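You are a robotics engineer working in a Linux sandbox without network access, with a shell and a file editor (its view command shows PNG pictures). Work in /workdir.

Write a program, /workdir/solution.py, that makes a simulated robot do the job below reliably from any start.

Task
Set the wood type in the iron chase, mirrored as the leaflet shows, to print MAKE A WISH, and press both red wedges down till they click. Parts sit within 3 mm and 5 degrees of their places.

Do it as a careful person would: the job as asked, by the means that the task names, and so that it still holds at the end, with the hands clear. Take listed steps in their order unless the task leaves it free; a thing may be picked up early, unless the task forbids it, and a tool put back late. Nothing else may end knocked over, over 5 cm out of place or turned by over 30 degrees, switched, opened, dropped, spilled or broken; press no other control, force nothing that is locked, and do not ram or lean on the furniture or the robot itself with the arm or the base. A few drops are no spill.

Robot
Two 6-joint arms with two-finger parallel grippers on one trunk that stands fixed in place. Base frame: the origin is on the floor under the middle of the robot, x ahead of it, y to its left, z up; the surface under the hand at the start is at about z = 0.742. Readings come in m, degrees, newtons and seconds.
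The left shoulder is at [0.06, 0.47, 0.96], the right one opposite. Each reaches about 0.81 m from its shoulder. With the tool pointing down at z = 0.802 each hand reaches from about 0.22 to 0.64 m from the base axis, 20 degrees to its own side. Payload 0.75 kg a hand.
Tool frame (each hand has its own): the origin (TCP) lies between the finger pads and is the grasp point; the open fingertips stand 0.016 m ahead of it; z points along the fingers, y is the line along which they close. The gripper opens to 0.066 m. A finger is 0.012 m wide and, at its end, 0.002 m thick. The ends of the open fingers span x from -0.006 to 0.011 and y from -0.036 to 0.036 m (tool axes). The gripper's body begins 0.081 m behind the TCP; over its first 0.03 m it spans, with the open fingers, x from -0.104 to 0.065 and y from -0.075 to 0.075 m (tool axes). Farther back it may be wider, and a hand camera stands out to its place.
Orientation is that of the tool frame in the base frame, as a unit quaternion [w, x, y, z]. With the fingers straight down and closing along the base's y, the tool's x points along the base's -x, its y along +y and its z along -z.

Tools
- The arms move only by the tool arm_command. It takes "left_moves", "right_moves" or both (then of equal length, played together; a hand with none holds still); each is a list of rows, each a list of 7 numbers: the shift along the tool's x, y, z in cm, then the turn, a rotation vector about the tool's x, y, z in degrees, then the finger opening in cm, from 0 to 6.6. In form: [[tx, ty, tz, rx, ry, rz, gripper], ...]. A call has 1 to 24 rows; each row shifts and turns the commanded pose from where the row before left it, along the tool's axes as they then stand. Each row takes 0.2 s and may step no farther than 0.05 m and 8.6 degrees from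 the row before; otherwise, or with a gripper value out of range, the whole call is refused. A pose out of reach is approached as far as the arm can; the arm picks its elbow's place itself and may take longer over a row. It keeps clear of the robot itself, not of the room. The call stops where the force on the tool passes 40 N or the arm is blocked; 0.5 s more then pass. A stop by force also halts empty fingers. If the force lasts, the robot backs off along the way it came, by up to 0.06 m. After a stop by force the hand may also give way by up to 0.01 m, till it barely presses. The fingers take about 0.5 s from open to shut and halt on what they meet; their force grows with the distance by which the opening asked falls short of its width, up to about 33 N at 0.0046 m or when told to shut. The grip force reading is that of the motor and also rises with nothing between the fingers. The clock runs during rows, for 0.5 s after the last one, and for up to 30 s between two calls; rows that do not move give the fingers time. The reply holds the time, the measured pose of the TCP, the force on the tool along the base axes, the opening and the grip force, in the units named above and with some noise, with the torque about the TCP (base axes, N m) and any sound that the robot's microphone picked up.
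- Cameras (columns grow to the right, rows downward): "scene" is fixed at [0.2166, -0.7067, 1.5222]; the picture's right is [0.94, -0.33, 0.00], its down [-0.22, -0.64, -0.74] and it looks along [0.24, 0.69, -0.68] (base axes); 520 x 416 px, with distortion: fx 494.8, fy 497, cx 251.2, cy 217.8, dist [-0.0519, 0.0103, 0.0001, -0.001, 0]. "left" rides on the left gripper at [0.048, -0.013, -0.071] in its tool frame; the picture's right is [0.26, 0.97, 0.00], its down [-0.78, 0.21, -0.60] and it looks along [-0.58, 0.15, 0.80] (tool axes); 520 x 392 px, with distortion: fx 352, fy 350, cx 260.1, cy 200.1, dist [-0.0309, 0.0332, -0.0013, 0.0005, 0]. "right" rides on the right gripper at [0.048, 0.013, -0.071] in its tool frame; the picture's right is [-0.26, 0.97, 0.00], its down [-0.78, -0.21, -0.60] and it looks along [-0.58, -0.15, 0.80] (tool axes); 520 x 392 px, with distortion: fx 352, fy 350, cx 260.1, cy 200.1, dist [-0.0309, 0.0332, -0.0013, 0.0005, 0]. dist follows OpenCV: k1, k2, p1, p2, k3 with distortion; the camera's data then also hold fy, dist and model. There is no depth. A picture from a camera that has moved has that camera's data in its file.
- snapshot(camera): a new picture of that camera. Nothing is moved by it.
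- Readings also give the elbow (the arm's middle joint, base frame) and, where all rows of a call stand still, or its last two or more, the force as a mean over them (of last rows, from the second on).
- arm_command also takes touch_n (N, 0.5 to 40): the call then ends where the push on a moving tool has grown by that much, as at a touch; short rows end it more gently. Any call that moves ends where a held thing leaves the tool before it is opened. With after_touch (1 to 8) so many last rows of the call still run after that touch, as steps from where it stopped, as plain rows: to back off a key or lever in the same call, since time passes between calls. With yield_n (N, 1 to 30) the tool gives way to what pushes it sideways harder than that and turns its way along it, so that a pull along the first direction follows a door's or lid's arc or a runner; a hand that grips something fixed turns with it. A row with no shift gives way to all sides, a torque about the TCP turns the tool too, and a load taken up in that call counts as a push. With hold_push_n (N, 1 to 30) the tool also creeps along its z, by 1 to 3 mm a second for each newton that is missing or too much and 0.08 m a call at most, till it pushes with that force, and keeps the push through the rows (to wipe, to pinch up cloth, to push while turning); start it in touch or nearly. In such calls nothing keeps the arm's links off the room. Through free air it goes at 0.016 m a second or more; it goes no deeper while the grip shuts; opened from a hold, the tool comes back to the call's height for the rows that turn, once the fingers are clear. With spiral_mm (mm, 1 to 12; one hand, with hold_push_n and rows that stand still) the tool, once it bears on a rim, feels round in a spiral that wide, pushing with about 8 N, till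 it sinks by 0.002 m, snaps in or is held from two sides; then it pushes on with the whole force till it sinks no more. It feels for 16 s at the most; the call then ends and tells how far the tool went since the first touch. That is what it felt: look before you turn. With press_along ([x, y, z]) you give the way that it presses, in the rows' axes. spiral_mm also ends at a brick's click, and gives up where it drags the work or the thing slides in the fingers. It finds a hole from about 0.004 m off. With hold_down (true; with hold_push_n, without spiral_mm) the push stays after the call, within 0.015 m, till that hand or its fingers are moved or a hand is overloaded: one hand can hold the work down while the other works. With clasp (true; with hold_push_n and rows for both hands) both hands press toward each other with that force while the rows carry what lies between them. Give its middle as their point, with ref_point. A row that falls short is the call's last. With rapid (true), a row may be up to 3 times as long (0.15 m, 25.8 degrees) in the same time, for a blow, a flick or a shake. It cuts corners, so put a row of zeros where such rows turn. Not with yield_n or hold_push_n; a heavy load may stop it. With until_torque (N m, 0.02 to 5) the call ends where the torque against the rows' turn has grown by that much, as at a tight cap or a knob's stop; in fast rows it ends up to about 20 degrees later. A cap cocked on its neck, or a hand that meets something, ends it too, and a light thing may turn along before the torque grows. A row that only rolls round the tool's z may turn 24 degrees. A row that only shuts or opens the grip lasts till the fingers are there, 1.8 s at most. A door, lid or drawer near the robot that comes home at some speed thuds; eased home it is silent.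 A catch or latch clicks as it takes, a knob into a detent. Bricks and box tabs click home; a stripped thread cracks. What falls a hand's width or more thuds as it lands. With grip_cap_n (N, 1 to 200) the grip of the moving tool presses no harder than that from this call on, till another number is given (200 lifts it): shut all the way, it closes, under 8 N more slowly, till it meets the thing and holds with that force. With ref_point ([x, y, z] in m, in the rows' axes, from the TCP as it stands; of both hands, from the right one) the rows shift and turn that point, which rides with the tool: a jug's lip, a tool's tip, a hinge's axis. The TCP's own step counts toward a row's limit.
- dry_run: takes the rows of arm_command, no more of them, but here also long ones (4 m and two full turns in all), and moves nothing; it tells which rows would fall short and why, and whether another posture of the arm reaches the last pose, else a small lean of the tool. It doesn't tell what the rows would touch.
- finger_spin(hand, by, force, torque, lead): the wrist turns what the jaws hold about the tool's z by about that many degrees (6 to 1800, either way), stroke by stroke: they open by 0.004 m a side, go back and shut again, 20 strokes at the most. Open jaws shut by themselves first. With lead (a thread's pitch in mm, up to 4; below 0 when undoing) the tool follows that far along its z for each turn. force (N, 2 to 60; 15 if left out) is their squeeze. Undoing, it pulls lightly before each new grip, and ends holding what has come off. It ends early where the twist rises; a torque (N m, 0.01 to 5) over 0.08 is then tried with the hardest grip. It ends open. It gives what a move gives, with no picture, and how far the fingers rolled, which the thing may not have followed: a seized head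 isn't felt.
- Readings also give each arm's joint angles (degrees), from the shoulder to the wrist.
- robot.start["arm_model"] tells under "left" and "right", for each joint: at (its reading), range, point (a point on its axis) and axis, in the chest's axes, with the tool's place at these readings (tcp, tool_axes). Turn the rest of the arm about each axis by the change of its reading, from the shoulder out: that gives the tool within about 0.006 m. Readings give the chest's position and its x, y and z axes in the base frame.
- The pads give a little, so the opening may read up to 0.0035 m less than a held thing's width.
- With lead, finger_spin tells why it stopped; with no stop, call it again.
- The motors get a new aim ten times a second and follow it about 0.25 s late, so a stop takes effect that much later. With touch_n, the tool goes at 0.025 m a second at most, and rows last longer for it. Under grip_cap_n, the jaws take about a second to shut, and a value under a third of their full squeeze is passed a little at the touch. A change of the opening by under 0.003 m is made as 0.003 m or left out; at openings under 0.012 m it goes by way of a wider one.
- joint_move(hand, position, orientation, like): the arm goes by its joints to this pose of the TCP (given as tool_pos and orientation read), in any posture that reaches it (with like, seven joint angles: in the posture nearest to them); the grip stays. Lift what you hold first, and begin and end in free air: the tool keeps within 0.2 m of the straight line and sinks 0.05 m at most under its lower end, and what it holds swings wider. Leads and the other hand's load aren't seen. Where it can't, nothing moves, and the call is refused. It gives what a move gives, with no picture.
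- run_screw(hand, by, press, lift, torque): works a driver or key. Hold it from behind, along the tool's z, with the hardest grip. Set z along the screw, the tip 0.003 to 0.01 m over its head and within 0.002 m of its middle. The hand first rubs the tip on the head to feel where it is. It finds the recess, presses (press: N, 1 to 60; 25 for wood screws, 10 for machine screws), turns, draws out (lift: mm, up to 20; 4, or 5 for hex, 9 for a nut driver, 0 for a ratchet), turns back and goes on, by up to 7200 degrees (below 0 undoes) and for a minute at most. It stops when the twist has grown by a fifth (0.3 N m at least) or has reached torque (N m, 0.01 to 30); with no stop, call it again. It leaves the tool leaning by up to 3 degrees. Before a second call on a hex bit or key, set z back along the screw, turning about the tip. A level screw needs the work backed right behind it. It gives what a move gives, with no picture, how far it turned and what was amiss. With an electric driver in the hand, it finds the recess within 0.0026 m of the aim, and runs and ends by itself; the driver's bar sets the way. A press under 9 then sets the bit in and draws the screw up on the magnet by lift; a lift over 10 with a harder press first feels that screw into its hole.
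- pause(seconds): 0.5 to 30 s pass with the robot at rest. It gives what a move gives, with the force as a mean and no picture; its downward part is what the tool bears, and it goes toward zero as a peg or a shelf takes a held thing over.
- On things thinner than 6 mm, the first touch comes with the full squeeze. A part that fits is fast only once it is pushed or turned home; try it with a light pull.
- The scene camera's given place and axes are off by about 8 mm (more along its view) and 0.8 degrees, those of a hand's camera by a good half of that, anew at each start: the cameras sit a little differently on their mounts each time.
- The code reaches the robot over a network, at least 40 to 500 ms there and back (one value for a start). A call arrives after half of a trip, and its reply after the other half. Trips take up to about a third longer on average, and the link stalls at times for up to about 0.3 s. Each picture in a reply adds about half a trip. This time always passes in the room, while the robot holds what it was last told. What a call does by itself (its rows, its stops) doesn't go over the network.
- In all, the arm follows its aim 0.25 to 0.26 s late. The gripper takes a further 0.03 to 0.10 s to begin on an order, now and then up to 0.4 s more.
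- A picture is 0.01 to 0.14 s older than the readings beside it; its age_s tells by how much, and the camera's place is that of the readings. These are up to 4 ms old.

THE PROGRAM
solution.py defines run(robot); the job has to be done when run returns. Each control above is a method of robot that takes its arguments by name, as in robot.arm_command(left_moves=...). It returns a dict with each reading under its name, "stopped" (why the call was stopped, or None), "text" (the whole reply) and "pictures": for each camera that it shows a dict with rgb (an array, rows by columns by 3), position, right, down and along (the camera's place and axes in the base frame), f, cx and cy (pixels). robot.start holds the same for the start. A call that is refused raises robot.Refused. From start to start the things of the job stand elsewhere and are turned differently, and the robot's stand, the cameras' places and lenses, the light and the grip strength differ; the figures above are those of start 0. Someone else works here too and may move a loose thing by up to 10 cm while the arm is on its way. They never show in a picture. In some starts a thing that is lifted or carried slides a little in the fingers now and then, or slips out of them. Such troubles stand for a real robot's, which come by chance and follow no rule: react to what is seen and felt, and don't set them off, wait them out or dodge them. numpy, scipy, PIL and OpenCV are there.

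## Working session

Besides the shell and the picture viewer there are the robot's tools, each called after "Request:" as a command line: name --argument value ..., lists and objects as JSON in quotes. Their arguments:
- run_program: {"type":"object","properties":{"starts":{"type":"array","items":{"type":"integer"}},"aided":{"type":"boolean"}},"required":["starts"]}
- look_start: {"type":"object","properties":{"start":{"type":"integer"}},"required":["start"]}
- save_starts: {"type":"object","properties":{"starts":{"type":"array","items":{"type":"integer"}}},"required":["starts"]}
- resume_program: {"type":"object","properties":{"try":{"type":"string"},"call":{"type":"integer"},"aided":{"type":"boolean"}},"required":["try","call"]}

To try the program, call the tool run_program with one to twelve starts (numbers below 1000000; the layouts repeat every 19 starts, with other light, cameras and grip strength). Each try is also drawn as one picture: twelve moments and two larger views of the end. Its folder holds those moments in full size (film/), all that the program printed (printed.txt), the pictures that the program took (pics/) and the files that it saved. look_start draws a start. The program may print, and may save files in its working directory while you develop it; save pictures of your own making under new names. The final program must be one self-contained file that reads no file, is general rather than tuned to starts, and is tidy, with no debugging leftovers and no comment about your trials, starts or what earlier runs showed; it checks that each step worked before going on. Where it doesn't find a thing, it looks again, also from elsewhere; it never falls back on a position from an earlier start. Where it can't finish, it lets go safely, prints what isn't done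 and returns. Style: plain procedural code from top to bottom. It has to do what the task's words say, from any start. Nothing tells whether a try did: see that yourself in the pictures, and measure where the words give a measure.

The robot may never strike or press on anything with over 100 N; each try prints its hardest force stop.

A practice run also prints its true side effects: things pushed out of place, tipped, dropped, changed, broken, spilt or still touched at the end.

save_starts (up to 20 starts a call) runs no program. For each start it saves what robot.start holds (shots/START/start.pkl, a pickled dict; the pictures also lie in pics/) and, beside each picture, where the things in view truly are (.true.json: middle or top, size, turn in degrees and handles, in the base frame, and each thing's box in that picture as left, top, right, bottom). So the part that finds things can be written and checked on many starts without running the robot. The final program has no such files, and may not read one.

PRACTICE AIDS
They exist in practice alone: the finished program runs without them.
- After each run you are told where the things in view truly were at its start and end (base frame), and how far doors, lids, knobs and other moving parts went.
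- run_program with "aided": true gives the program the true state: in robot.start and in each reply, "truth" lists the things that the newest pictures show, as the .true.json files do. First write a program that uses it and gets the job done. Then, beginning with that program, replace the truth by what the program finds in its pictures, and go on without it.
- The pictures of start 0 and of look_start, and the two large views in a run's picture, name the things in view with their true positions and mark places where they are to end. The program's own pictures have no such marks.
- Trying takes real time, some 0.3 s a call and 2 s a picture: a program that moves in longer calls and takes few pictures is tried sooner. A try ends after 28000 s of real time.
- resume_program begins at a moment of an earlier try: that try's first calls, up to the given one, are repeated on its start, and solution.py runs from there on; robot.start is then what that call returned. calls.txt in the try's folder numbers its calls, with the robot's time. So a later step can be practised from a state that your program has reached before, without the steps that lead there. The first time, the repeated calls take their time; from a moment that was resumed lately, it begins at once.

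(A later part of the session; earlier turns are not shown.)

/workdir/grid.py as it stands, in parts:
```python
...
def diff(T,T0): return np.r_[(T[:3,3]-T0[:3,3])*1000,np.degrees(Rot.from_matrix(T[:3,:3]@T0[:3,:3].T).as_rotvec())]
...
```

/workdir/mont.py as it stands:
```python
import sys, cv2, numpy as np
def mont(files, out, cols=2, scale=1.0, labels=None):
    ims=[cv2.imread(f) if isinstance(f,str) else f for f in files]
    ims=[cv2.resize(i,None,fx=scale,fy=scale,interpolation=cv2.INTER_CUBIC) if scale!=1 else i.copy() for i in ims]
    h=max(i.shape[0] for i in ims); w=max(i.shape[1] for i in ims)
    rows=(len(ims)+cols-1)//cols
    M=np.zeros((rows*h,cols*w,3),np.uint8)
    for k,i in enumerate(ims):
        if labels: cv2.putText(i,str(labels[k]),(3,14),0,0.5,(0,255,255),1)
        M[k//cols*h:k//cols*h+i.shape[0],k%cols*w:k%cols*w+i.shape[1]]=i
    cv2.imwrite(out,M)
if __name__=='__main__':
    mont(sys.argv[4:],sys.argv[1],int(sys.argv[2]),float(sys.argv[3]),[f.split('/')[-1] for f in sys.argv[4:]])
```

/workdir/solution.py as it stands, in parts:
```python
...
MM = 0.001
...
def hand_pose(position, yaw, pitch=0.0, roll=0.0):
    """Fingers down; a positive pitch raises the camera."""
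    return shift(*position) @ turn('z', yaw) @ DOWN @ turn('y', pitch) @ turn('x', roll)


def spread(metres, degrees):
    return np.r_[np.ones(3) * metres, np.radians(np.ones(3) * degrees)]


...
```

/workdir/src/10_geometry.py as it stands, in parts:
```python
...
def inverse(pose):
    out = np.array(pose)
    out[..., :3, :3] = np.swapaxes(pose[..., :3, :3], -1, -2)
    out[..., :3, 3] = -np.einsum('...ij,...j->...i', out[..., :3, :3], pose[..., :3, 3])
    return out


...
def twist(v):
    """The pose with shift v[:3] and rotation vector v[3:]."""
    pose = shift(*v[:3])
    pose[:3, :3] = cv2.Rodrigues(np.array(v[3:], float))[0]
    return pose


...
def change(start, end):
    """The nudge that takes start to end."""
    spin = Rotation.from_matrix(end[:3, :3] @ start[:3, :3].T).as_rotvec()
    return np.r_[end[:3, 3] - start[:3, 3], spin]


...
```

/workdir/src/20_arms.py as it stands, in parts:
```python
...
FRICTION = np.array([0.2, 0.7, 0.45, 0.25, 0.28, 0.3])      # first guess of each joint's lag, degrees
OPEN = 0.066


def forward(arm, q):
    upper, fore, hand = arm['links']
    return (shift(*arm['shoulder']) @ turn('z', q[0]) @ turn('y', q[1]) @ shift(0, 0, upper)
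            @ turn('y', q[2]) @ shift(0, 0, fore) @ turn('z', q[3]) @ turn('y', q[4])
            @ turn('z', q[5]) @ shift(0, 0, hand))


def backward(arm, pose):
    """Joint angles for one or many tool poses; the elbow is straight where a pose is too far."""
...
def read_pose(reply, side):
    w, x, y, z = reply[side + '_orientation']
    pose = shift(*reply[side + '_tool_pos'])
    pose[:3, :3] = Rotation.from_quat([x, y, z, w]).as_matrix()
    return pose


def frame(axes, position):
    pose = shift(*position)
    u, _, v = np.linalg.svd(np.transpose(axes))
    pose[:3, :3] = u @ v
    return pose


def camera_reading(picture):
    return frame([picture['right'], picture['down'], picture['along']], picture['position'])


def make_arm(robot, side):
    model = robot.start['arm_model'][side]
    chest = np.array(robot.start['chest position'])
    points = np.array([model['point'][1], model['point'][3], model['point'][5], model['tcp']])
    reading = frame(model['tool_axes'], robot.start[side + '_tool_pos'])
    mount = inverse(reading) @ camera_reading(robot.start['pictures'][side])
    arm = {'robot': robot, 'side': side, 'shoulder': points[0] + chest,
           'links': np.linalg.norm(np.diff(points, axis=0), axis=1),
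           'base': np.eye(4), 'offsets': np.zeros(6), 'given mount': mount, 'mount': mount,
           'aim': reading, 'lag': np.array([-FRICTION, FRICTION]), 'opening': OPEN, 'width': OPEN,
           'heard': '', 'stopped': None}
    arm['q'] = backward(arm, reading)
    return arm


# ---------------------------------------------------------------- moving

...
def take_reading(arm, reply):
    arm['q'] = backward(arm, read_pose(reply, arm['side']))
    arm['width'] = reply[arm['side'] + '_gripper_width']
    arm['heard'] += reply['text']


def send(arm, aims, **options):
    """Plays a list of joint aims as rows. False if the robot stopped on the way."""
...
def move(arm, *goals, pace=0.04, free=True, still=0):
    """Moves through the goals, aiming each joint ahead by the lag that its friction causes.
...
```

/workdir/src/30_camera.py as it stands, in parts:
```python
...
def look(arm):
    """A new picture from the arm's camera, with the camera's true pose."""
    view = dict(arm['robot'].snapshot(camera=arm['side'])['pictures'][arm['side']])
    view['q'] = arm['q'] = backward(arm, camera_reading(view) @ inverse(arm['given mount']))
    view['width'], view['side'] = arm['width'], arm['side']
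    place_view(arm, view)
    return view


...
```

```bash
cd /workdir; cat > off.py <<'E'
# offline helpers
import pickle,glob,sys,time,os
for _f in sorted(glob.glob('/workdir/src/*.py')): exec(compile(open(_f).read(),_f,'exec'))
from mont import mont
np.set_printoptions(precision=2,suppress=True,linewidth=170)
def note(*a): print(*a)
def keep(*a): pass
def bgr(a): return np.ascontiguousarray(a[...,::-1])
def rgb_of(run,n,c):
    f=glob.glob(f'/workdir/runs/{run}/pics/{n:03d}_{c}.png')
    return cv2.imread(f[0])[...,::-1].copy()
def load(run):
    R=pickle.load(open(f'/workdir/runs/{run}/rec.pkl','rb'))
    return R
def views(run,tag='view'):
    R=load(run);out=[]
    for n,t,v in R['notes']:
        if t==tag:
            v=dict(v);v['n']=n;v['rgb']=rgb_of(run,n,v['side']);out.append(v)
    return out
class Fake: pass
def arms_of(R):
    r=Fake();r.start=R['start'];return {s:make_arm(r,s) for s in('left','right')}
def aims_of(R):
    A=arms_of(R);out=[]
    for n,(name,k,r) in enumerate(R['calls'],1):
        if name!='arm_command': continue
        for s,a in A.items():
            if s+'_moves' in k:
                qs=[]
                for w in k[s+'_moves']:
                    a['aim']=a['aim']@twist(np.r_[np.array(w[:3])/100,np.radians(w[3:6])]);qs.append(backward(a,a['aim']))
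                q=backward(a,read_pose(r,s));out.append((n,s,np.array(qs),a['q'],q,r));a['q']=q
    return out
E
python3 -c "
from off import *
R=load('005_start0')
for n,s,qs,q0,q,r in aims_of(R):
    if 57<=n<=80: print(n,len(qs),'aim-q0',qs[-1]-q0,'dq',q-q0,'lag',qs[-1]-q)
print(np.array([r['left_joint angles'] for n,k,r in R['calls'][56:80]]).T)
"
```

```text
57 1 aim-q0 [-0.08 -1.29 -0.64  0.77  0.33 -0.19] dq [-0.01 -0.03 -0.47  0.84  0.28 -0.1 ] lag [-0.08 -1.25 -0.16 -0.07  0.05 -0.09]
58 1 aim-q0 [-0.19 -1.33  0.51 -0.97  0.18 -0.15] dq [-0.01 -0.29  0.09 -0.42  0.12 -0.08] lag [-0.18 -1.03  0.41 -0.55  0.07 -0.06]
59 1 aim-q0 [-0.22  0.65  0.46 -0.76  0.1   0.03] dq [ 0.01  0.02  0.21 -0.4   0.06  0.13] lag [-0.22  0.63  0.25 -0.36  0.04 -0.1 ]
60 1 aim-q0 [-0.65  1.58 -2.74  0.34  1.44 -1.  ] dq [-0.44  1.15 -2.59  0.35  1.49 -0.67] lag [-0.21  0.43 -0.14 -0.01 -0.05 -0.34]
61 1 aim-q0 [-0.07 -1.24  0.33 -0.7  -0.24 -0.55] dq [-0.01 -0.05 -0.02 -0.3  -0.07 -0.3 ] lag [-0.05 -1.19  0.35 -0.41 -0.17 -0.25]
62 1 aim-q0 [-0.05 -1.29  0.4  -0.19 -0.12  0.13] dq [ 0.   -0.15  0.18 -0.03 -0.21 -0.07] lag [-0.06 -1.14  0.22 -0.16  0.09  0.2 ]
63 1 aim-q0 [ 0.61  0.8  -0.42  0.22  0.15  0.8 ] dq [ 0.59  0.1   0.03  0.09 -0.01  0.6 ] lag [ 0.02  0.69 -0.46  0.13  0.17  0.2 ]
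64 1 aim-q0 [-0.27  0.88 -0.7   0.19  0.32 -0.  ] dq [-0.09  0.44 -0.58  0.41  0.19  0.  ] lag [-0.18  0.44 -0.12 -0.22  0.13 -0.01]
65 1 aim-q0 [ 0.07 -1.35  0.52 -0.74 -0.01 -0.01] dq [-0.05  0.07 -0.17 -0.4   0.17 -0.02] lag [ 0.12 -1.42  0.68 -0.33 -0.19  0.01]
66 1 aim-q0 [-1.85 -2.75  2.96 -0.82 -1.67 -1.52] dq [-1.69 -1.39  2.1  -0.44 -1.13 -1.28] lag [-0.16 -1.36  0.86 -0.38 -0.53 -0.24]
67 1 aim-q0 [-0.01 -0.43  1.12 -0.41 -0.83 -0.01] dq [-0.   -0.1   1.02 -0.07 -0.93 -0.01] lag [-0.01 -0.33  0.1  -0.33  0.09 -0.  ]
68 1 aim-q0 [-0.01  0.59 -0.88 -0.11  0.68 -0.  ] dq [ 0.03  0.03 -0.47  0.02  0.61 -0.04] lag [-0.04  0.56 -0.41 -0.14  0.07  0.04]
69 1 aim-q0 [-0.78 -1.84  2.09 -0.53 -1.6  -0.34] dq [-0.62 -0.57  1.47  0.08 -1.12 -0.04] lag [-0.16 -1.27  0.61 -0.61 -0.48 -0.29]
70 1 aim-q0 [-0.03  0.64  0.7  -0.83 -0.74 -0.33] dq [ 0.03  0.01  0.46 -0.31 -0.57 -0.18] lag [-0.06  0.63  0.25 -0.51 -0.16 -0.15]
71 1 aim-q0 [-0.06  0.69 -0.71 -0.1   0.33  0.33] dq [-0.    0.13 -0.24  0.06  0.16  0.29] lag [-0.06  0.56 -0.47 -0.15  0.17  0.04]
72 1 aim-q0 [-1.39  0.66  0.77 -0.91 -1.12 -1.18] dq [-1.25  0.15  0.44 -0.51 -1.08 -1.06] lag [-0.15  0.5   0.33 -0.4  -0.04 -0.13]
73 1 aim-q0 [-0.   -1.36 -0.05 -0.03  0.33  0.13] dq [-0.06 -0.27  0.08  0.18  0.2   0.06] lag [ 0.05 -1.08 -0.13 -0.21  0.13  0.07]
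74 1 aim-q0 [ 0.18  0.72 -0.52 -0.49  0.01 -0.04] dq [ 0.09  0.14 -0.19 -0.24 -0.03 -0.08] lag [ 0.09  0.58 -0.33 -0.25  0.03  0.04]
75 1 aim-q0 [ 0.4  -1.33  1.04  0.07 -0.28  0.53] dq [ 0.33 -0.21  0.76  0.28 -0.21  0.64] lag [ 0.07 -1.13  0.28 -0.21 -0.07 -0.1 ]
76 1 aim-q0 [-0.06 -0.28 -0.39 -0.25  0.04 -0.3 ] dq [-0.02 -0.03 -0.    0.07 -0.06 -0.03] lag [-0.04 -0.25 -0.39 -0.32  0.1  -0.27]
77 1 aim-q0 [-0.04 -0.25 -0.42 -0.36  0.2  -0.38] dq [ 0.    0.01 -0.06  0.    0.05 -0.02] lag [-0.04 -0.26 -0.36 -0.36  0.15 -0.36]
78 1 aim-q0 [ 0.82  3.74 -7.15  0.02  3.87 -0.93] dq [ 0.74  2.93 -6.29  0.3   3.37 -0.65] lag [ 0.08  0.8  -0.86 -0.28  0.51 -0.28]
79 1 aim-q0 [-0.03  0.99 -1.16 -0.42  0.79 -0.01] dq [-0.05  0.41 -0.74  0.09  0.55 -0.11] lag [ 0.03  0.58 -0.42 -0.51  0.24  0.1 ]
80 1 aim-q0 [ 0.14 -1.3   0.53 -0.64 -0.26  0.23] dq [ 0.   -0.24  0.44 -0.05 -0.22  0.32] lag [ 0.14 -1.06  0.1  -0.59 -0.04 -0.1 ]
[[44.7 44.7 44.7 45.1 45.1 45.1 44.6 44.7 44.7 46.4 46.4 46.4 47.  47.  47.  48.2 48.2 48.2 47.8 47.8 47.8 47.1 47.1 47.1]
 [42.  41.7 41.8 42.8 42.8 42.7 42.9 43.3 43.3 41.9 41.8 41.8 41.3 41.3 41.4 41.5 41.3 41.4 41.2 41.2 41.2 44.2 44.5 44.4]
 [ 0.   0.   0.   0.   0.   0.   0.   0.   0.   0.   0.   0.   0.   0.   0.   0.   0.   0.   0.   0.   0.   0.   0.   0. ]
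 [69.4 69.5 69.6 67.2 67.2 67.2 67.1 66.6 66.6 68.7 69.6 69.2 70.7 71.1 70.9 71.4 71.4 71.3 71.9 72.  71.9 65.5 65.  65.2]
 [19.2 19.6 20.  19.7 20.  20.  19.9 19.5 19.9 20.4 20.5 20.4 20.4 20.6 20.6 21.  20.9 21.1 20.9 20.9 20.9 20.4 20.4 20.5]
 [86.2 86.3 86.6 87.8 87.7 87.7 87.7 87.9 87.9 86.8 85.9 86.6 85.4 84.8 85.  83.9 84.1 83.9 83.9 83.9 83.9 87.3 87.7 87.6]
 [41.9 41.9 41.9 42.5 42.9 42.9 42.3 42.3 42.3 43.6 43.6 43.7 43.7 43.8 43.6 44.6 44.6 44.6 44.1 44.1 44.1 44.8 44.8 44.6]]
```

```bash
cd /workdir; cat > t1.py <<'E'
from off import *
Ms=[];Q=[]
for i in range(19):
    r=Fake();r.start=pickle.load(open(f'shots/{i}/start.pkl','rb'))
    for s in('left',):
        a=make_arm(r,s);m=r.start['arm_model'][s]
        T=frame(m['tool_axes'],np.array(m['tcp'])+[0,0,0.96])
        Ms.append(change(np.eye(4),inverse(T)@camera_reading(r.start['pictures'][s])))
        Q.append(backward(a,T)-np.array(m['at'])[[0,1,3,4,5,6]]*[-1,1,1,-1,1,-1])
print(np.mean(Ms,0)*1000,np.std(Ms,0)*1000);print(np.mean(Q,0),np.std(Q,0))
for run in('005_start0','005_start4'):
  R=load(run);A=arms_of(R)
  for s,sg in(('left',[-1,1,1,-1,1,-1]),('right',[1,1,1,1,1,1])):
    a=A[s];D=[];M=[];P=[]
    for n,(name,k,r) in enumerate(R['calls']):
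        if name=='arm_command' and s+'_moves' in k:
            qr=np.array(r[s+'_joint angles'])[[0,1,3,4,5,6]]*sg+[0,11.31,-11.31,0,0,0]
            D.append(backward(a,read_pose(r,s))-qr);P.append(change(forward(a,qr),read_pose(r,s))[:3]*1000);last=r
        if name=='snapshot' and k['camera']==s:
            M.append(change(np.eye(4),inverse(read_pose(last,s))@camera_reading(r['pictures'][s]))*1000)
    print(s,np.mean(D,0),np.std(D,0),'pos',np.mean(P,0),np.std(P,0));print('   M',np.mean(M,0),np.std(M,0))
  # idle arm noise
  I=np.array([[*r['right_tool_pos'],*r['right_joint angles']] for name,k,r in R['calls'][20:75] if name=='arm_command'])
  print('idle',np.diff(I,axis=0).std(0)/1.414*np.r_[1000,1000,1000,np.ones(7)])
E
python3 t1.py
```

```text
[  48.12  -12.67  -71.54 -543.97 -418.79 1263.72] [0.24 0.25 0.16 0.8  0.72 0.94]
[ -0.01  11.21 -11.21   0.04  -0.03  -0.05] [0.01 0.02 0.04 0.01 0.03 0.01]
left [-0.02 -0.05  0.    0.03  0.01 -0.07] [0.04 0.06 0.09 0.05 0.08 0.06] pos [-0.05 -0.08  0.41] [0.24 0.27 0.29]
   M [  48.1   -12.66  -71.68 -544.46 -418.59 1263.47] [0.4  0.26 0.28 1.08 1.27 1.03]
right [-0.02 -0.11  0.09 -0.02 -0.01  0.03] [0.04 0.05 0.08 0.05 0.09 0.06] pos [ 0.   -0.31  0.5 ] [0.29 0.24 0.29]
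   M [  47.57   12.21  -69.83 -448.85 -582.29 1758.79] [0.83 0.79 0.36 1.36 1.52 1.09]
idle [0.02 0.03 0.03 0.01 0.02 0.   0.02 0.   0.   0.  ]
left [-0.   -0.13  0.14  0.01 -0.04 -0.04] [0.04 0.05 0.09 0.06 0.08 0.06] pos [-0.3   0.24  0.41] [0.28 0.27 0.32]
   M [  48.29  -12.68  -71.62 -543.83 -418.09 1265.09] [0.35 0.23 0.22 1.34 0.76 1.09]
right [ 0.02 -0.1   0.06 -0.02  0.    0.06] [0.04 0.06 0.08 0.06 0.08 0.05] pos [-0.19 -0.02  0.45] [0.25 0.26 0.3 ]
   M [  47.37   12.97  -70.1  -447.44 -582.07 1760.  ] [0.74 0.92 0.42 1.31 1.05 1.28]
idle [0.02 0.03 0.04 0.02 0.02 0.   0.01 0.01 0.01 0.  ]
```

```bash
cd /workdir; cat > t1.py <<'E'
from off import *
for s in('left','right'):
  Ms=[]
  for i in range(19):
    r=Fake();r.start=pickle.load(open(f'shots/{i}/start.pkl','rb'))
    m=r.start['arm_model'][s]
    T=frame(m['tool_axes'],np.array(m['tcp'])+[0,0,0.96])
    Ms.append(change(np.eye(4),inverse(T)@camera_reading(r.start['pictures'][s])))
  print(np.mean(Ms,0)*1000,np.std(Ms,0)*1000);print(np.array(Ms)[:,:3].T*1000)
for run in('005_start0','005_start4'):
  R=load(run);A=arms_of(R)
  for s in('left','right'):
    a=A[s];X=[];Y=[];dq=[]
    for n,(name,k,r) in enumerate(R['calls']):
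        if name=='arm_command' and s+'_moves' in k: last=r
        if name=='snapshot' and k['camera']==s:
            T=read_pose(last,s);C=camera_reading(r['pictures'][s])
            X.append(np.c_[T[:3,:3],np.eye(3)]);Y.append(C[:3,3]-T[:3,3])
    X=np.concatenate(X);Y=np.concatenate(Y);x=np.linalg.lstsq(X,Y,rcond=None)[0]
    print(run,s,x*1000,((X@x-Y)*1000).reshape(-1,3).std(0))
E
python3 t1.py
```

```text
[  48.12  -12.67  -71.54 -543.97 -418.79 1263.72] [0.24 0.25 0.16 0.8  0.72 0.94]
[[ 47.69  47.75  47.83  48.2   48.16  48.21  48.27  48.35  47.97  48.37  47.88  48.29  48.35  48.39  48.45  47.83  48.3   48.11  47.81]
 [-12.5  -12.77 -12.42 -12.5  -12.34 -12.93 -12.82 -12.52 -12.59 -12.93 -12.52 -12.99 -12.45 -12.94 -12.85 -13.08 -12.34 -12.85 -12.28]
 [-71.69 -71.74 -71.54 -71.66 -71.49 -71.52 -71.17 -71.56 -71.47 -71.63 -71.41 -71.63 -71.57 -71.4  -71.23 -71.53 -71.76 -71.75 -71.53]]
[  47.78   12.69  -70.1  -448.47 -582.69 1758.77] [0.81 0.89 0.16 0.91 0.76 0.98]
[[ 47.79  48.56  48.74  46.94  46.75  48.73  47.43  47.03  47.25  47.52  48.63  47.72  46.79  47.6   47.57  49.32  46.84  49.17  47.4 ]
 [ 11.37  11.45  11.96  12.04  12.52  13.67  13.21  13.08  11.94  13.8   11.76  13.59  12.71  13.78  13.68  13.29  12.06  13.85  11.41]
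 [-69.9  -69.99 -70.04 -70.15 -70.1  -70.2  -70.31 -69.95 -70.31 -70.29 -70.41 -70.15 -70.18 -70.04 -70.19 -70.02 -69.86 -69.93 -69.86]]
005_start0 left [ 47.94 -12.77 -70.57   0.22   0.26   1.15] [0.19 0.18 0.28]
005_start0 right [ 48.02  12.76 -71.07   0.22  -1.4   -1.17] [0.17 0.17 0.19]
005_start4 left [ 47.98 -12.76 -70.76  -0.21   0.25   0.93] [0.18 0.18 0.18]
005_start4 right [ 48.05  12.78 -70.83   1.33   0.01  -0.87] [0.18 0.19 0.22]
```

```bash
cd /workdir; python3 - <<'E'
import re
s=open('src/20_arms.py').read()
old=s[s.index("def make_arm"):s.index("# ---------------------------------------------------------------- moving")]
new='''def joint_axes(arm, q):
    """The six joints' axes, and the tool's motion for a turn of each (per radian)."""
    pose = forward(arm, q)
    motion = np.transpose([change(pose, forward(arm, q + 1e-3 * e)) for e in np.eye(6)]) / np.radians(1e-3)
    return motion[3:].T, motion


def make_arm(robot, side):
    model = robot.start['arm_model'][side]
    chest = np.array(robot.start['chest position'])
    points = np.array([model['point'][1], model['point'][3], model['point'][5], model['tcp']]) + chest
    start = frame(model['tool_axes'], points[3])
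    arm = {'robot': robot, 'side': side, 'shoulder': points[0],
           'links': np.linalg.norm(np.diff(points, axis=0), axis=1), 'base': np.eye(4), 'offsets': np.zeros(6),
           'given mount': inverse(start) @ camera_reading(robot.start['pictures'][side]),
           'aim': start, 'lag': np.array([-FRICTION, FRICTION]), 'opening': OPEN, 'width': OPEN,
           'heard': '', 'stopped': None}
    arm['mount'] = arm['given mount']
    arm['q'] = backward(arm, start)
    arm['signs'] = np.sign((joint_axes(arm, arm['q'])[0] * np.array(model['axis'])[MOTORS]).sum(1))
    arm['zeros'] = arm['q'] - arm['signs'] * np.array(model['at'])[MOTORS]
    return arm


'''
s=s.replace(old,new)
s=s.replace("OPEN = 0.066\n","MOTORS = [0, 1, 3, 4, 5, 6]                                 # their places in the readings\nOPEN = 0.066\n")
s=s.replace('''    arm['q'] = backward(arm, read_pose(reply, arm['side']))
''','''    """Merges the rounded joint angles with the finer reading of the tool's place."""
    q = arm['signs'] * np.array(reply[arm['side'] + '_joint angles'])[MOTORS] + arm['zeros']
    weights = 1 / spread(0.07 * MM, 0.07)
    system = np.r_[joint_axes(arm, q)[1] * weights[:, None], np.eye(6) / np.radians(0.035)]
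    misfit = np.r_[change(forward(arm, q), read_pose(reply, arm['side'])) * weights, np.zeros(6)]
    arm['q'] = q + np.degrees(np.linalg.lstsq(system, misfit, rcond=None)[0])
''')
open('src/20_arms.py','w').write(s)
s=open('src/30_camera.py').read()
s=s.replace('''    view['q'] = arm['q'] = backward(arm, camera_reading(view) @ inverse(arm['given mount']))
    view['width'], view['side'] = arm['width'], arm['side']
''','''    view.update(q=arm['q'], width=arm['width'], side=arm['side'])
''')
open('src/30_camera.py','w').write(s)
E
cat > exp2.py <<'E'
def run(robot):
    a=make_arm(robot,'left');rng=np.random.default_rng(0)
    for pos in[(0.47,0.2,0.86),(0.33,0.05,0.86)]:
      move(a,hand_pose(pos,90,20));q0=a['q'].copy()
      for mode in range(4):
        for i in range(22):
            d=np.exp(rng.uniform(np.log(0.1),np.log(2),6))*np.where(rng.uniform(size=6)<0.5-np.clip((a['q']-q0)*0.2,-.5,.5),1,-1)
            q=a['q'].copy();ff=np.sign(d)*FRICTION;prev=backward(a,a['aim'])
            if mode==0: aims=[q+d+ff]
            if mode==1: aims=[q+d*t+ff for t in(0.2,0.7,1)]
            if mode==2: aims=[q+d*t+ff for t in(0.2,0.7,1,1,1,1)]
            if mode==3: aims=[prev+(q+d+ff-prev)*t for t in(0.3,0.55,0.75,0.88,0.96,1)]
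            send(a,aims);q1=a['q'].copy();q2=None
            if i%3==0:
                send(a,aims[-1:]*3 if i%2 else [q1]*3);q2=a['q'].copy()
            keep('step',(pos,mode,i,q,d,aims[-1],q1,q2,prev))
    g=hand_pose((0.40,0.2,0.88),45,10)
    for k in range(3):
        T=forward(a,a['q']) if k==1 else g
        r=robot.joint_move(hand='left',position=T[:3,3].tolist(),orientation=np.roll(Rotation.from_matrix(T[:3,:3]).as_quat(),1).tolist())
        take_reading(a,r);a['aim']=T;note('jm',r['t'],backward(a,T)-a['q'])
    for i in range(12):
        d=np.ones(6)*(-1)**i;q=a['q'].copy();aims=[q+(d*t+d*FRICTION) for t in(0.2,0.7,1,1)];send(a,aims);note('lag',aims[-1]-a['q'])
E
cat src/*.py exp2.py dev.py > solution.py
```

```text
(no output)
```

Request:
run_program --starts '[0,9]'

```text
start 0: the program ran to its end; ended at 357 s after 257 calls; force stops 0; side effects: none; picture: runs/006_start0/film.png
truly, at the start (base frame, m): letter m block middle [0.508, -0.158, 0.764], turned -17.0 degrees; letter a block middle [0.454, 0.009, 0.764], turned 91.0 degrees; letter k block middle [0.379, -0.254, 0.764], turned -69.0 degrees; letter e block middle [0.403, -0.122, 0.764], turned -15.0 degrees; blank spacer block middle [0.46, -0.306, 0.753], turned 98.0 degrees; letter a block middle [0.519, -0.208, 0.764], turned -85.0 degrees; star block middle [0.321, -0.051, 0.754], turned 21.0 degrees; letter w block middle [0.454, -0.115, 0.764], turned -95.0 degrees; letter i block middle [0.297, -0.271, 0.754], turned -146.0 degrees; letter s block middle [0.519, -0.022, 0.764], turned -91.0 degrees; letter h block middle [0.389, 0.009, 0.764], turned -90.0 degrees; exclamation mark block middle [0.519, -0.084, 0.764], turned 92.0 degrees; red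 wedge middle [0.324, -0.106, 0.75], turned 74.0 degrees; red wedge middle [0.503, -0.315, 0.75], turned -90.0 degrees; iron chase middle [0.474, 0.185, 0.75], turned -90.0 degrees; type tray middle [0.454, -0.115, 0.75], turned -90.0 degrees
truly, at the end (base frame, m): letter m block middle [0.508, -0.158, 0.764], turned -17.0 degrees; letter a block middle [0.454, 0.009, 0.764], turned 91.0 degrees; letter k block middle [0.379, -0.254, 0.764], turned -69.0 degrees; letter e block middle [0.403, -0.122, 0.764], turned -15.0 degrees; blank spacer block middle [0.46, -0.306, 0.753], turned 98.0 degrees; letter a block middle [0.519, -0.208, 0.764], turned -85.0 degrees; star block middle [0.321, -0.051, 0.754], turned 21.0 degrees; letter w block middle [0.454, -0.115, 0.764], turned -95.0 degrees; letter i block middle [0.297, -0.271, 0.754], turned -146.0 degrees; letter s block middle [0.519, -0.022, 0.764], turned -91.0 degrees; letter h block middle [0.389, 0.009, 0.764], turned -90.0 degrees; exclamation mark block middle [0.519, -0.084, 0.764], turned 92.0 degrees; red wedge middle [0.324, -0.106, 0.75], turned 74.0 degrees; red wedge middle [0.503, -0.315, 0.75], turned -90.0 degrees; iron chase middle [0.474, 0.185, 0.75], turned -90.0 degrees; folded blue t-shirt middle [0.419, 0.47, 0.773], turned -89.0 degrees

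start 9: the program ran to its end; ended at 359 s after 257 calls; force stops 0; side effects: none; picture: runs/006_start9/film.png
truly, at the start (base frame, m): letter m block middle [0.519, -0.096, 0.764], turned -85.0 degrees; letter a block middle [0.454, 0.059, 0.764], turned 91.0 degrees; letter k block middle [0.293, -0.147, 0.754], turned -169.0 degrees; letter e block middle [0.375, -0.041, 0.764], turned 71.0 degrees; blank spacer block middle [0.297, -0.037, 0.753], turned 56.0 degrees; letter a block middle [0.519, -0.158, 0.764], turned -85.0 degrees; star block middle [0.389, -0.127, 0.764], turned -86.0 degrees; letter w block middle [0.463, -0.051, 0.764], turned -82.0 degrees; letter i block middle [0.454, -0.127, 0.764], turned -95.0 degrees; letter s block middle [0.519, 0.028, 0.764], turned -91.0 degrees; letter h block middle [0.337, 0.112, 0.754], turned 128.0 degrees; exclamation mark block middle [0.519, -0.034, 0.764], turned 92.0 degrees; red wedge middle [0.463, -0.168, 0.76], turned 151.0 degrees; red wedge middle [0.401, -0.25, 0.75], turned -111.0 degrees; iron chase middle [0.474, 0.235, 0.75], turned -90.0 degrees; type tray middle [0.454, -0.065, 0.75], turned -90.0 degrees
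truly, at the end (base frame, m): letter m block middle [0.519, -0.096, 0.764], turned -85.0 degrees; letter a block middle [0.454, 0.059, 0.764], turned 91.0 degrees; letter k block middle [0.293, -0.147, 0.754], turned -169.0 degrees; letter e block middle [0.375, -0.041, 0.764], turned 71.0 degrees; blank spacer block middle [0.297, -0.037, 0.753], turned 56.0 degrees; letter a block middle [0.519, -0.158, 0.764], turned -85.0 degrees; star block middle [0.389, -0.127, 0.764], turned -86.0 degrees; letter w block middle [0.463, -0.051, 0.764], turned -82.0 degrees; letter i block middle [0.454, -0.127, 0.764], turned -95.0 degrees; letter s block middle [0.519, 0.028, 0.764], turned -91.0 degrees; letter h block middle [0.337, 0.112, 0.754], turned 128.0 degrees; exclamation mark block middle [0.519, -0.034, 0.764], turned 92.0 degrees; red wedge middle [0.463, -0.168, 0.76], turned 151.0 degrees; red wedge middle [0.401, -0.25, 0.75], turned -111.0 degrees; iron chase middle [0.474, 0.235, 0.75], turned -90.0 degrees; folded blue t-shirt middle [0.419, 0.52, 0.773], turned -89.0 degrees
```

```bash
cd /workdir; tail -17 runs/006_start0/log.txt; cat > t2.py <<'E'
from off import *
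for run in('006_start0','006_start9'):
  R=load(run);S=[x for n,t,x in R['notes'] if t=='step']
  for pos in sorted(set(s[0] for s in S))[::-1]:
    for mode in range(4):
        Z=[s for s in S if s[0]==pos and s[1]==mode]
        d=np.array([s[4] for s in Z]);lag=np.array([s[5]-s[6] for s in Z]);dq=np.array([s[6]-s[3] for s in Z])
        out=[]
        for j in range(6):
            ok=dq[:,j]*np.sign(d[:,j])>0.06
            X=np.c_[np.ones(ok.sum()),np.sign(d[ok,j])];c=np.linalg.lstsq(X,lag[ok,j],rcond=None)[0]
            out.append(f'{c[0]:5.2f}±{c[1]:4.2f}({(X@c-lag[ok,j]).std():4.2f})')
        print(pos[0],mode,' '.join(out))
  for odd in(0,1):
    Z=[s for s in S if s[7] is not None and s[2]%2==odd]
    print('creep hold' if odd else 'relax',np.array([(s[7]-s[6])*np.sign(s[4]) for s in Z]).mean(0),np.array([(s[7]-s[6])*np.sign(s[4]) for s in Z]).std(0))
R=load('006_start0');S=[x for n,t,x in R['notes'] if t=='step']
for j in(1,2):
  Z=[s for s in S if s[0][0]==0.47 and s[1] in(1,2)];Z.sort(key=lambda s:s[4][j])
  print(' '.join(f'{s[4][j]:.2f}:{(s[5]-s[6])[j]:.2f}' for s in Z))
E
python3 t2.py
```

```text
[243] jm 338.4 [ 0.11 -1.76 -0.71 -0.13  0.33  0.41]
[244] jm 339.2 [-0.02 -0.28  0.03 -0.01 -0.1  -0.  ]
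[245] jm 340.1 [ 0.1  -1.73 -0.72  0.04  0.22  0.2 ]
[246] lag [ 0.14 -0.23 -0.23 -0.01  0.4   0.02]
[247] lag [-0.25 -1.77 -0.64 -0.15 -0.2  -0.11]
[248] lag [ 0.04 -0.2  -0.33  0.26  0.29 -0.18]
[249] lag [-0.21 -1.79 -0.49 -0.17 -0.29 -0.33]
[250] lag [ 0.07 -0.2  -0.12  0.3   0.37 -0.1 ]
[251] lag [-0.16 -1.67 -0.61 -0.21 -0.25 -0.  ]
[252] lag [ 0.23 -0.25  0.01  0.07  0.37  0.2 ]
[253] lag [ 0.01 -1.61 -0.56 -0.24 -0.04  0.11]
[254] lag [ 0.09 -0.25 -0.15  0.16  0.42 -0.  ]
[255] lag [-0.11 -1.72 -0.53 -0.17  0.25  0.01]
[256] lag [ 0.58  0.19  0.43  0.46  0.86 -0.19]
[257] lag [-0.2  -1.63 -0.4  -0.26 -0.19 -0.12]
[257] real 182 cpu 1
0.47 0  0.00±0.13(0.09) -0.30±0.80(0.08) -0.01±0.39(0.12)  0.29±0.11(0.14)  0.03±0.29(0.12) -0.19±0.14(0.19)
0.47 1 -0.02±0.17(0.08) -0.32±0.77(0.09)  0.01±0.34(0.15)  0.35±0.11(0.20) -0.04±0.19(0.17) -0.25±0.09(0.22)
0.47 2 -0.02±0.14(0.08) -0.17±0.72(0.08) -0.11±0.27(0.14)  0.26±0.14(0.15) -0.01±0.19(0.19) -0.21±0.09(0.20)
0.47 3 -0.01±0.15(0.07) -0.12±0.75(0.07) -0.19±0.29(0.12)  0.23±0.12(0.19) -0.03±0.13(0.19) -0.13±0.14(0.18)
0.33 0  0.04±0.19(0.09) -0.13±0.79(0.10) -0.06±0.36(0.14) -0.34±0.22(0.20)  0.01±0.17(0.18)  0.23±0.20(0.16)
0.33 1  0.10±0.16(0.08) -0.16±0.80(0.09) -0.12±0.31(0.14) -0.34±0.17(0.18)  0.04±0.12(0.17)  0.36±0.09(0.22)
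0.33 2  0.14±0.18(0.07) -0.09±0.70(0.08) -0.16±0.32(0.12) -0.38±0.06(0.11)  0.13±0.08(0.15)  0.38±0.16(0.21)
0.33 3  0.13±0.18(0.06) -0.12±0.75(0.05) -0.20±0.29(0.13) -0.44±0.01(0.19)  0.12±0.18(0.19)  0.34±0.02(0.18)
relax [ 0.01  0.02  0.03 -0.14  0.05 -0.1 ] [0.04 0.04 0.07 0.25 0.13 0.19]
creep hold [ 0.01  0.04  0.05 -0.    0.02 -0.01] [0.01 0.02 0.06 0.07 0.05 0.09]
0.47 0 -0.07±0.08(0.14) -0.39±0.73(0.19)  0.21±0.37(0.28)  0.22±0.13(0.18) -0.21±0.25(0.26) -0.20±0.21(0.20)
0.47 1 -0.03±0.15(0.09) -0.35±0.73(0.15) -0.01±0.35(0.17)  0.35±0.12(0.15) -0.08±0.18(0.15) -0.25±0.16(0.22)
0.47 2 -0.04±0.14(0.08) -0.33±0.63(0.16)  0.08±0.28(0.22)  0.40±0.07(0.17) -0.09±0.23(0.21) -0.32±0.02(0.12)
0.47 3 -0.04±0.15(0.08) -0.26±0.72(0.12) -0.02±0.26(0.16)  0.38±-0.01(0.14) -0.03±0.21(0.16) -0.24±0.12(0.21)
0.33 0  0.07±0.08(0.16) -0.21±0.69(0.10) -0.07±0.32(0.25) -0.33±0.20(0.20)  0.07±0.23(0.26)  0.15±0.18(0.31)
0.33 1 -0.03±0.11(0.09) -0.21±0.76(0.13) -0.07±0.33(0.21) -0.31±0.09(0.19)  0.12±0.16(0.26)  0.12±0.13(0.26)
0.33 2 -0.02±0.12(0.09) -0.11±0.76(0.15) -0.04±0.27(0.15) -0.38±0.01(0.19)  0.01±0.12(0.17)  0.09±0.18(0.24)
0.33 3 -0.04±0.15(0.09) -0.12±0.76(0.13) -0.11±0.27(0.18) -0.27±0.16(0.14)  0.02±0.09(0.18)  0.17±0.00(0.22)
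relax [ 0.    0.02  0.04 -0.05  0.01 -0.01] [0.04 0.02 0.1  0.21 0.11 0.11]
creep hold [0.01 0.03 0.04 0.01 0.02 0.01] [0.01 0.02 0.04 0.03 0.05 0.03]
-1.92:-0.86 -1.24:-1.03 -1.17:-1.09 -1.15:-1.24 -0.94:-1.29 -0.87:-1.00 -0.63:-1.15 -0.60:-0.95 -0.58:-1.02 -0.58:-1.06 -0.58:-1.12 -0.57:-1.24 -0.55:-0.81 -0.53:-1.15 -0.43:-1.03 -0.43:-1.05 -0.40:-0.87 -0.37:-1.04 -0.37:-0.83 -0.36:-0.81 -0.36:-0.99 -0.35:-1.03 -0.35:-0.98 -0.32:-0.90 -0.31:-0.94 -0.27:-0.89 -0.26:-0.89 -0.26:-0.90 -0.20:-0.88 -0.20:-0.89 -0.16:-0.83 -0.13:-0.81 -0.13:-0.78 -0.11:-0.74 0.10:0.57 0.12:0.44 0.13:0.49 0.13:0.48 0.18:0.66 0.27:0.53 0.56:0.46 0.63:0.60 1.01:0.37 1.95:0.41
-2.00:-0.30 -1.90:-0.33 -1.88:-0.21 -1.77:-0.61 -1.62:-0.56 -1.61:-0.13 -1.59:-0.26 -1.31:-0.53 -1.16:-0.51 -0.91:-0.25 -0.65:-0.70 -0.43:-0.29 -0.42:-0.35 -0.32:-0.31 -0.24:-0.64 -0.19:-0.27 -0.19:-0.16 -0.17:-0.44 -0.16:-0.51 -0.12:-0.27 -0.11:-0.11 0.17:0.17 0.19:0.42 0.23:0.12 0.32:0.17 0.32:0.41 0.36:0.22 0.44:0.36 0.45:0.33 0.46:0.25 0.49:0.31 0.50:0.08 0.51:0.66 0.58:0.57 0.62:0.46 0.69:0.30 0.70:0.19 0.76:0.17 0.79:0.16 0.90:0.22 0.90:0.22 1.03:0.30 1.04:0.14 1.87:-0.14
```

```bash
cd /workdir; cat > t2.py <<'E'
from off import *
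for run in('006_start0','006_start9'):
  R=load(run);S=[x for n,t,x in R['notes'] if t=='step'];a=arms_of(R)['left']
  Z=[s for s in S if s[0][0]==0.47]
  d=np.array([s[4] for s in Z]);lag=np.array([s[5]-s[6] for s in Z]);dq=np.array([s[6]-s[3] for s in Z])
  db=np.array([.15,.75,.3,.12,.18,.12]);res=lag-np.sign(d)*db;res-=res.mean(0)
  print('autocorr',[(res[k:]*res[:-k]).mean(0)/res.var(0) for k in(1,2,4)])
  print(np.corrcoef(res.T))
  Jm=joint_axes(a,Z[0][3])[1];E=np.radians(res)@Jm.T
  print('cart',E[:,:3].std(0)*1000,np.degrees(E[:,3:].std(0)))
  for j in (4,5):
    o=np.argsort(d[:,j]);print(' '.join(f'{d[i,j]:.1f}:{lag[i,j]:.2f}' for i in o[::2]))
  # hysteresis against commanded change
  print('corr with d',[round(np.corrcoef(res[:,j],d[:,j])[0,1],2) for j in range(6)])
E
python3 t2.py
```

```text
autocorr [array([ 0.14,  0.37,  0.28,  0.  , -0.06, -0.01]), array([ 0.19,  0.44,  0.27,  0.13, -0.08,  0.12]), array([ 0.  ,  0.31,  0.39,  0.06,  0.02, -0.12])]
[[ 1.    0.14  0.07 -0.51  0.15  0.51]
 [ 0.14  1.   -0.43 -0.14  0.18  0.13]
 [ 0.07 -0.43  1.   -0.08 -0.43  0.06]
 [-0.51 -0.14 -0.08  1.    0.06 -0.72]
 [ 0.15  0.18 -0.43  0.06  1.    0.05]
 [ 0.51  0.13  0.06 -0.72  0.05  1.  ]]
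cart [0.8  0.7  0.99] [0.14 0.18 0.15]
-1.6:-0.20 -1.4:-0.44 -1.3:-0.28 -1.2:-0.15 -1.2:-0.35 -1.0:-0.34 -0.9:-0.23 -0.8:-0.23 -0.8:-0.18 -0.7:-0.33 -0.7:-0.19 -0.6:-0.15 -0.6:-0.05 -0.5:-0.66 -0.4:-0.24 -0.4:-0.28 -0.3:-0.05 -0.3:-0.34 -0.2:-0.17 -0.1:-0.00 -0.1:-0.11 -0.1:-0.04 0.1:0.23 0.1:0.34 0.1:-0.04 0.2:0.15 0.2:-0.08 0.2:0.40 0.3:0.19 0.3:0.46 0.3:0.34 0.4:-0.01 0.4:0.03 0.5:0.23 0.6:0.34 0.6:0.13 0.8:0.34 0.8:0.32 1.1:0.25 1.2:0.03 1.3:0.11 1.4:0.42 1.5:0.39 1.9:0.40
-2.0:-0.10 -1.7:-0.58 -1.2:-0.18 -1.1:0.09 -1.1:-0.47 -1.0:-0.88 -1.0:-0.24 -0.8:-0.06 -0.8:-0.08 -0.7:-0.63 -0.7:-0.19 -0.6:-0.29 -0.5:-0.21 -0.4:-0.20 -0.4:-0.35 -0.3:-0.35 -0.3:-0.23 -0.3:-0.29 -0.3:-0.55 -0.3:-0.16 -0.2:-0.13 -0.2:-0.31 -0.2:-0.18 -0.2:-0.09 -0.2:-0.37 -0.2:-0.19 -0.2:-0.15 -0.1:-0.42 -0.1:-0.53 0.1:0.07 0.1:-0.37 0.1:0.21 0.2:-0.24 0.2:-0.40 0.2:-0.25 0.4:-0.34 0.5:-0.01 0.6:-0.03 0.7:-0.14 0.8:0.02 0.9:-0.12 1.0:0.11 1.2:0.01 1.6:0.17
corr with d [np.float64(-0.17), np.float64(0.23), np.float64(0.15), np.float64(0.28), np.float64(0.29), np.float64(0.16)]
autocorr [array([0.28, 0.26, 0.35, 0.18, 0.24, 0.22]), array([ 0.17,  0.13,  0.35,  0.19,  0.1 , -0.02]), array([ 0.11, -0.13,  0.19,  0.08,  0.12,  0.04])]
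[[ 1.    0.02 -0.04 -0.29  0.16  0.44]
 [ 0.02  1.   -0.44  0.18  0.19 -0.31]
 [-0.04 -0.44  1.   -0.48 -0.65  0.35]
 [-0.29  0.18 -0.48  1.    0.41 -0.61]
 [ 0.16  0.19 -0.65  0.41  1.   -0.23]
 [ 0.44 -0.31  0.35 -0.61 -0.23  1.  ]]
cart [1.09 0.83 1.42] [0.14 0.21 0.16]
-1.9:-0.24 -1.5:0.03 -1.4:-0.23 -1.2:-0.66 -1.2:-0.67 -1.1:-0.26 -1.0:-0.31 -0.9:-0.46 -0.9:-0.77 -0.8:-0.65 -0.7:-0.30 -0.7:-0.17 -0.7:-0.08 -0.6:-0.33 -0.5:-0.37 -0.4:-0.31 -0.4:-0.35 -0.3:-0.33 -0.3:-0.14 -0.2:-0.63 -0.2:-0.22 -0.2:-0.20 -0.1:-0.01 -0.1:-0.42 -0.1:-0.21 0.1:0.01 0.1:0.37 0.2:0.03 0.2:-0.05 0.3:0.32 0.3:0.19 0.3:-0.03 0.3:0.23 0.4:0.32 0.5:0.11 0.6:-0.50 0.6:0.16 0.8:0.36 0.8:0.47 1.1:0.37 1.3:0.04 1.3:0.30 1.5:-0.21 1.6:-0.13
-2.0:-0.28 -1.7:-0.36 -1.2:-0.51 -1.1:-0.30 -1.1:-0.66 -1.0:-0.51 -1.0:-0.45 -0.9:-0.56 -0.8:-0.51 -0.8:-0.77 -0.7:-0.44 -0.7:-0.39 -0.6:-0.77 -0.5:-0.15 -0.5:-0.80 -0.4:-0.68 -0.4:-0.46 -0.3:-0.21 -0.3:-0.34 -0.3:-0.49 -0.3:-0.38 -0.2:0.17 -0.2:-0.44 -0.2:-0.22 -0.2:-0.49 -0.2:-0.57 -0.2:-0.68 -0.2:-0.43 -0.1:-0.51 -0.1:-0.10 -0.1:0.00 0.1:-0.26 0.1:-0.08 0.2:0.26 0.2:-0.19 0.2:-0.07 0.2:-0.34 0.4:0.06 0.6:0.12 0.7:-0.24 0.8:0.00 1.0:0.13 1.2:-0.13 1.6:-0.04
corr with d [np.float64(-0.13), np.float64(0.08), np.float64(0.18), np.float64(0.2), np.float64(0.25), np.float64(0.22)]
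```

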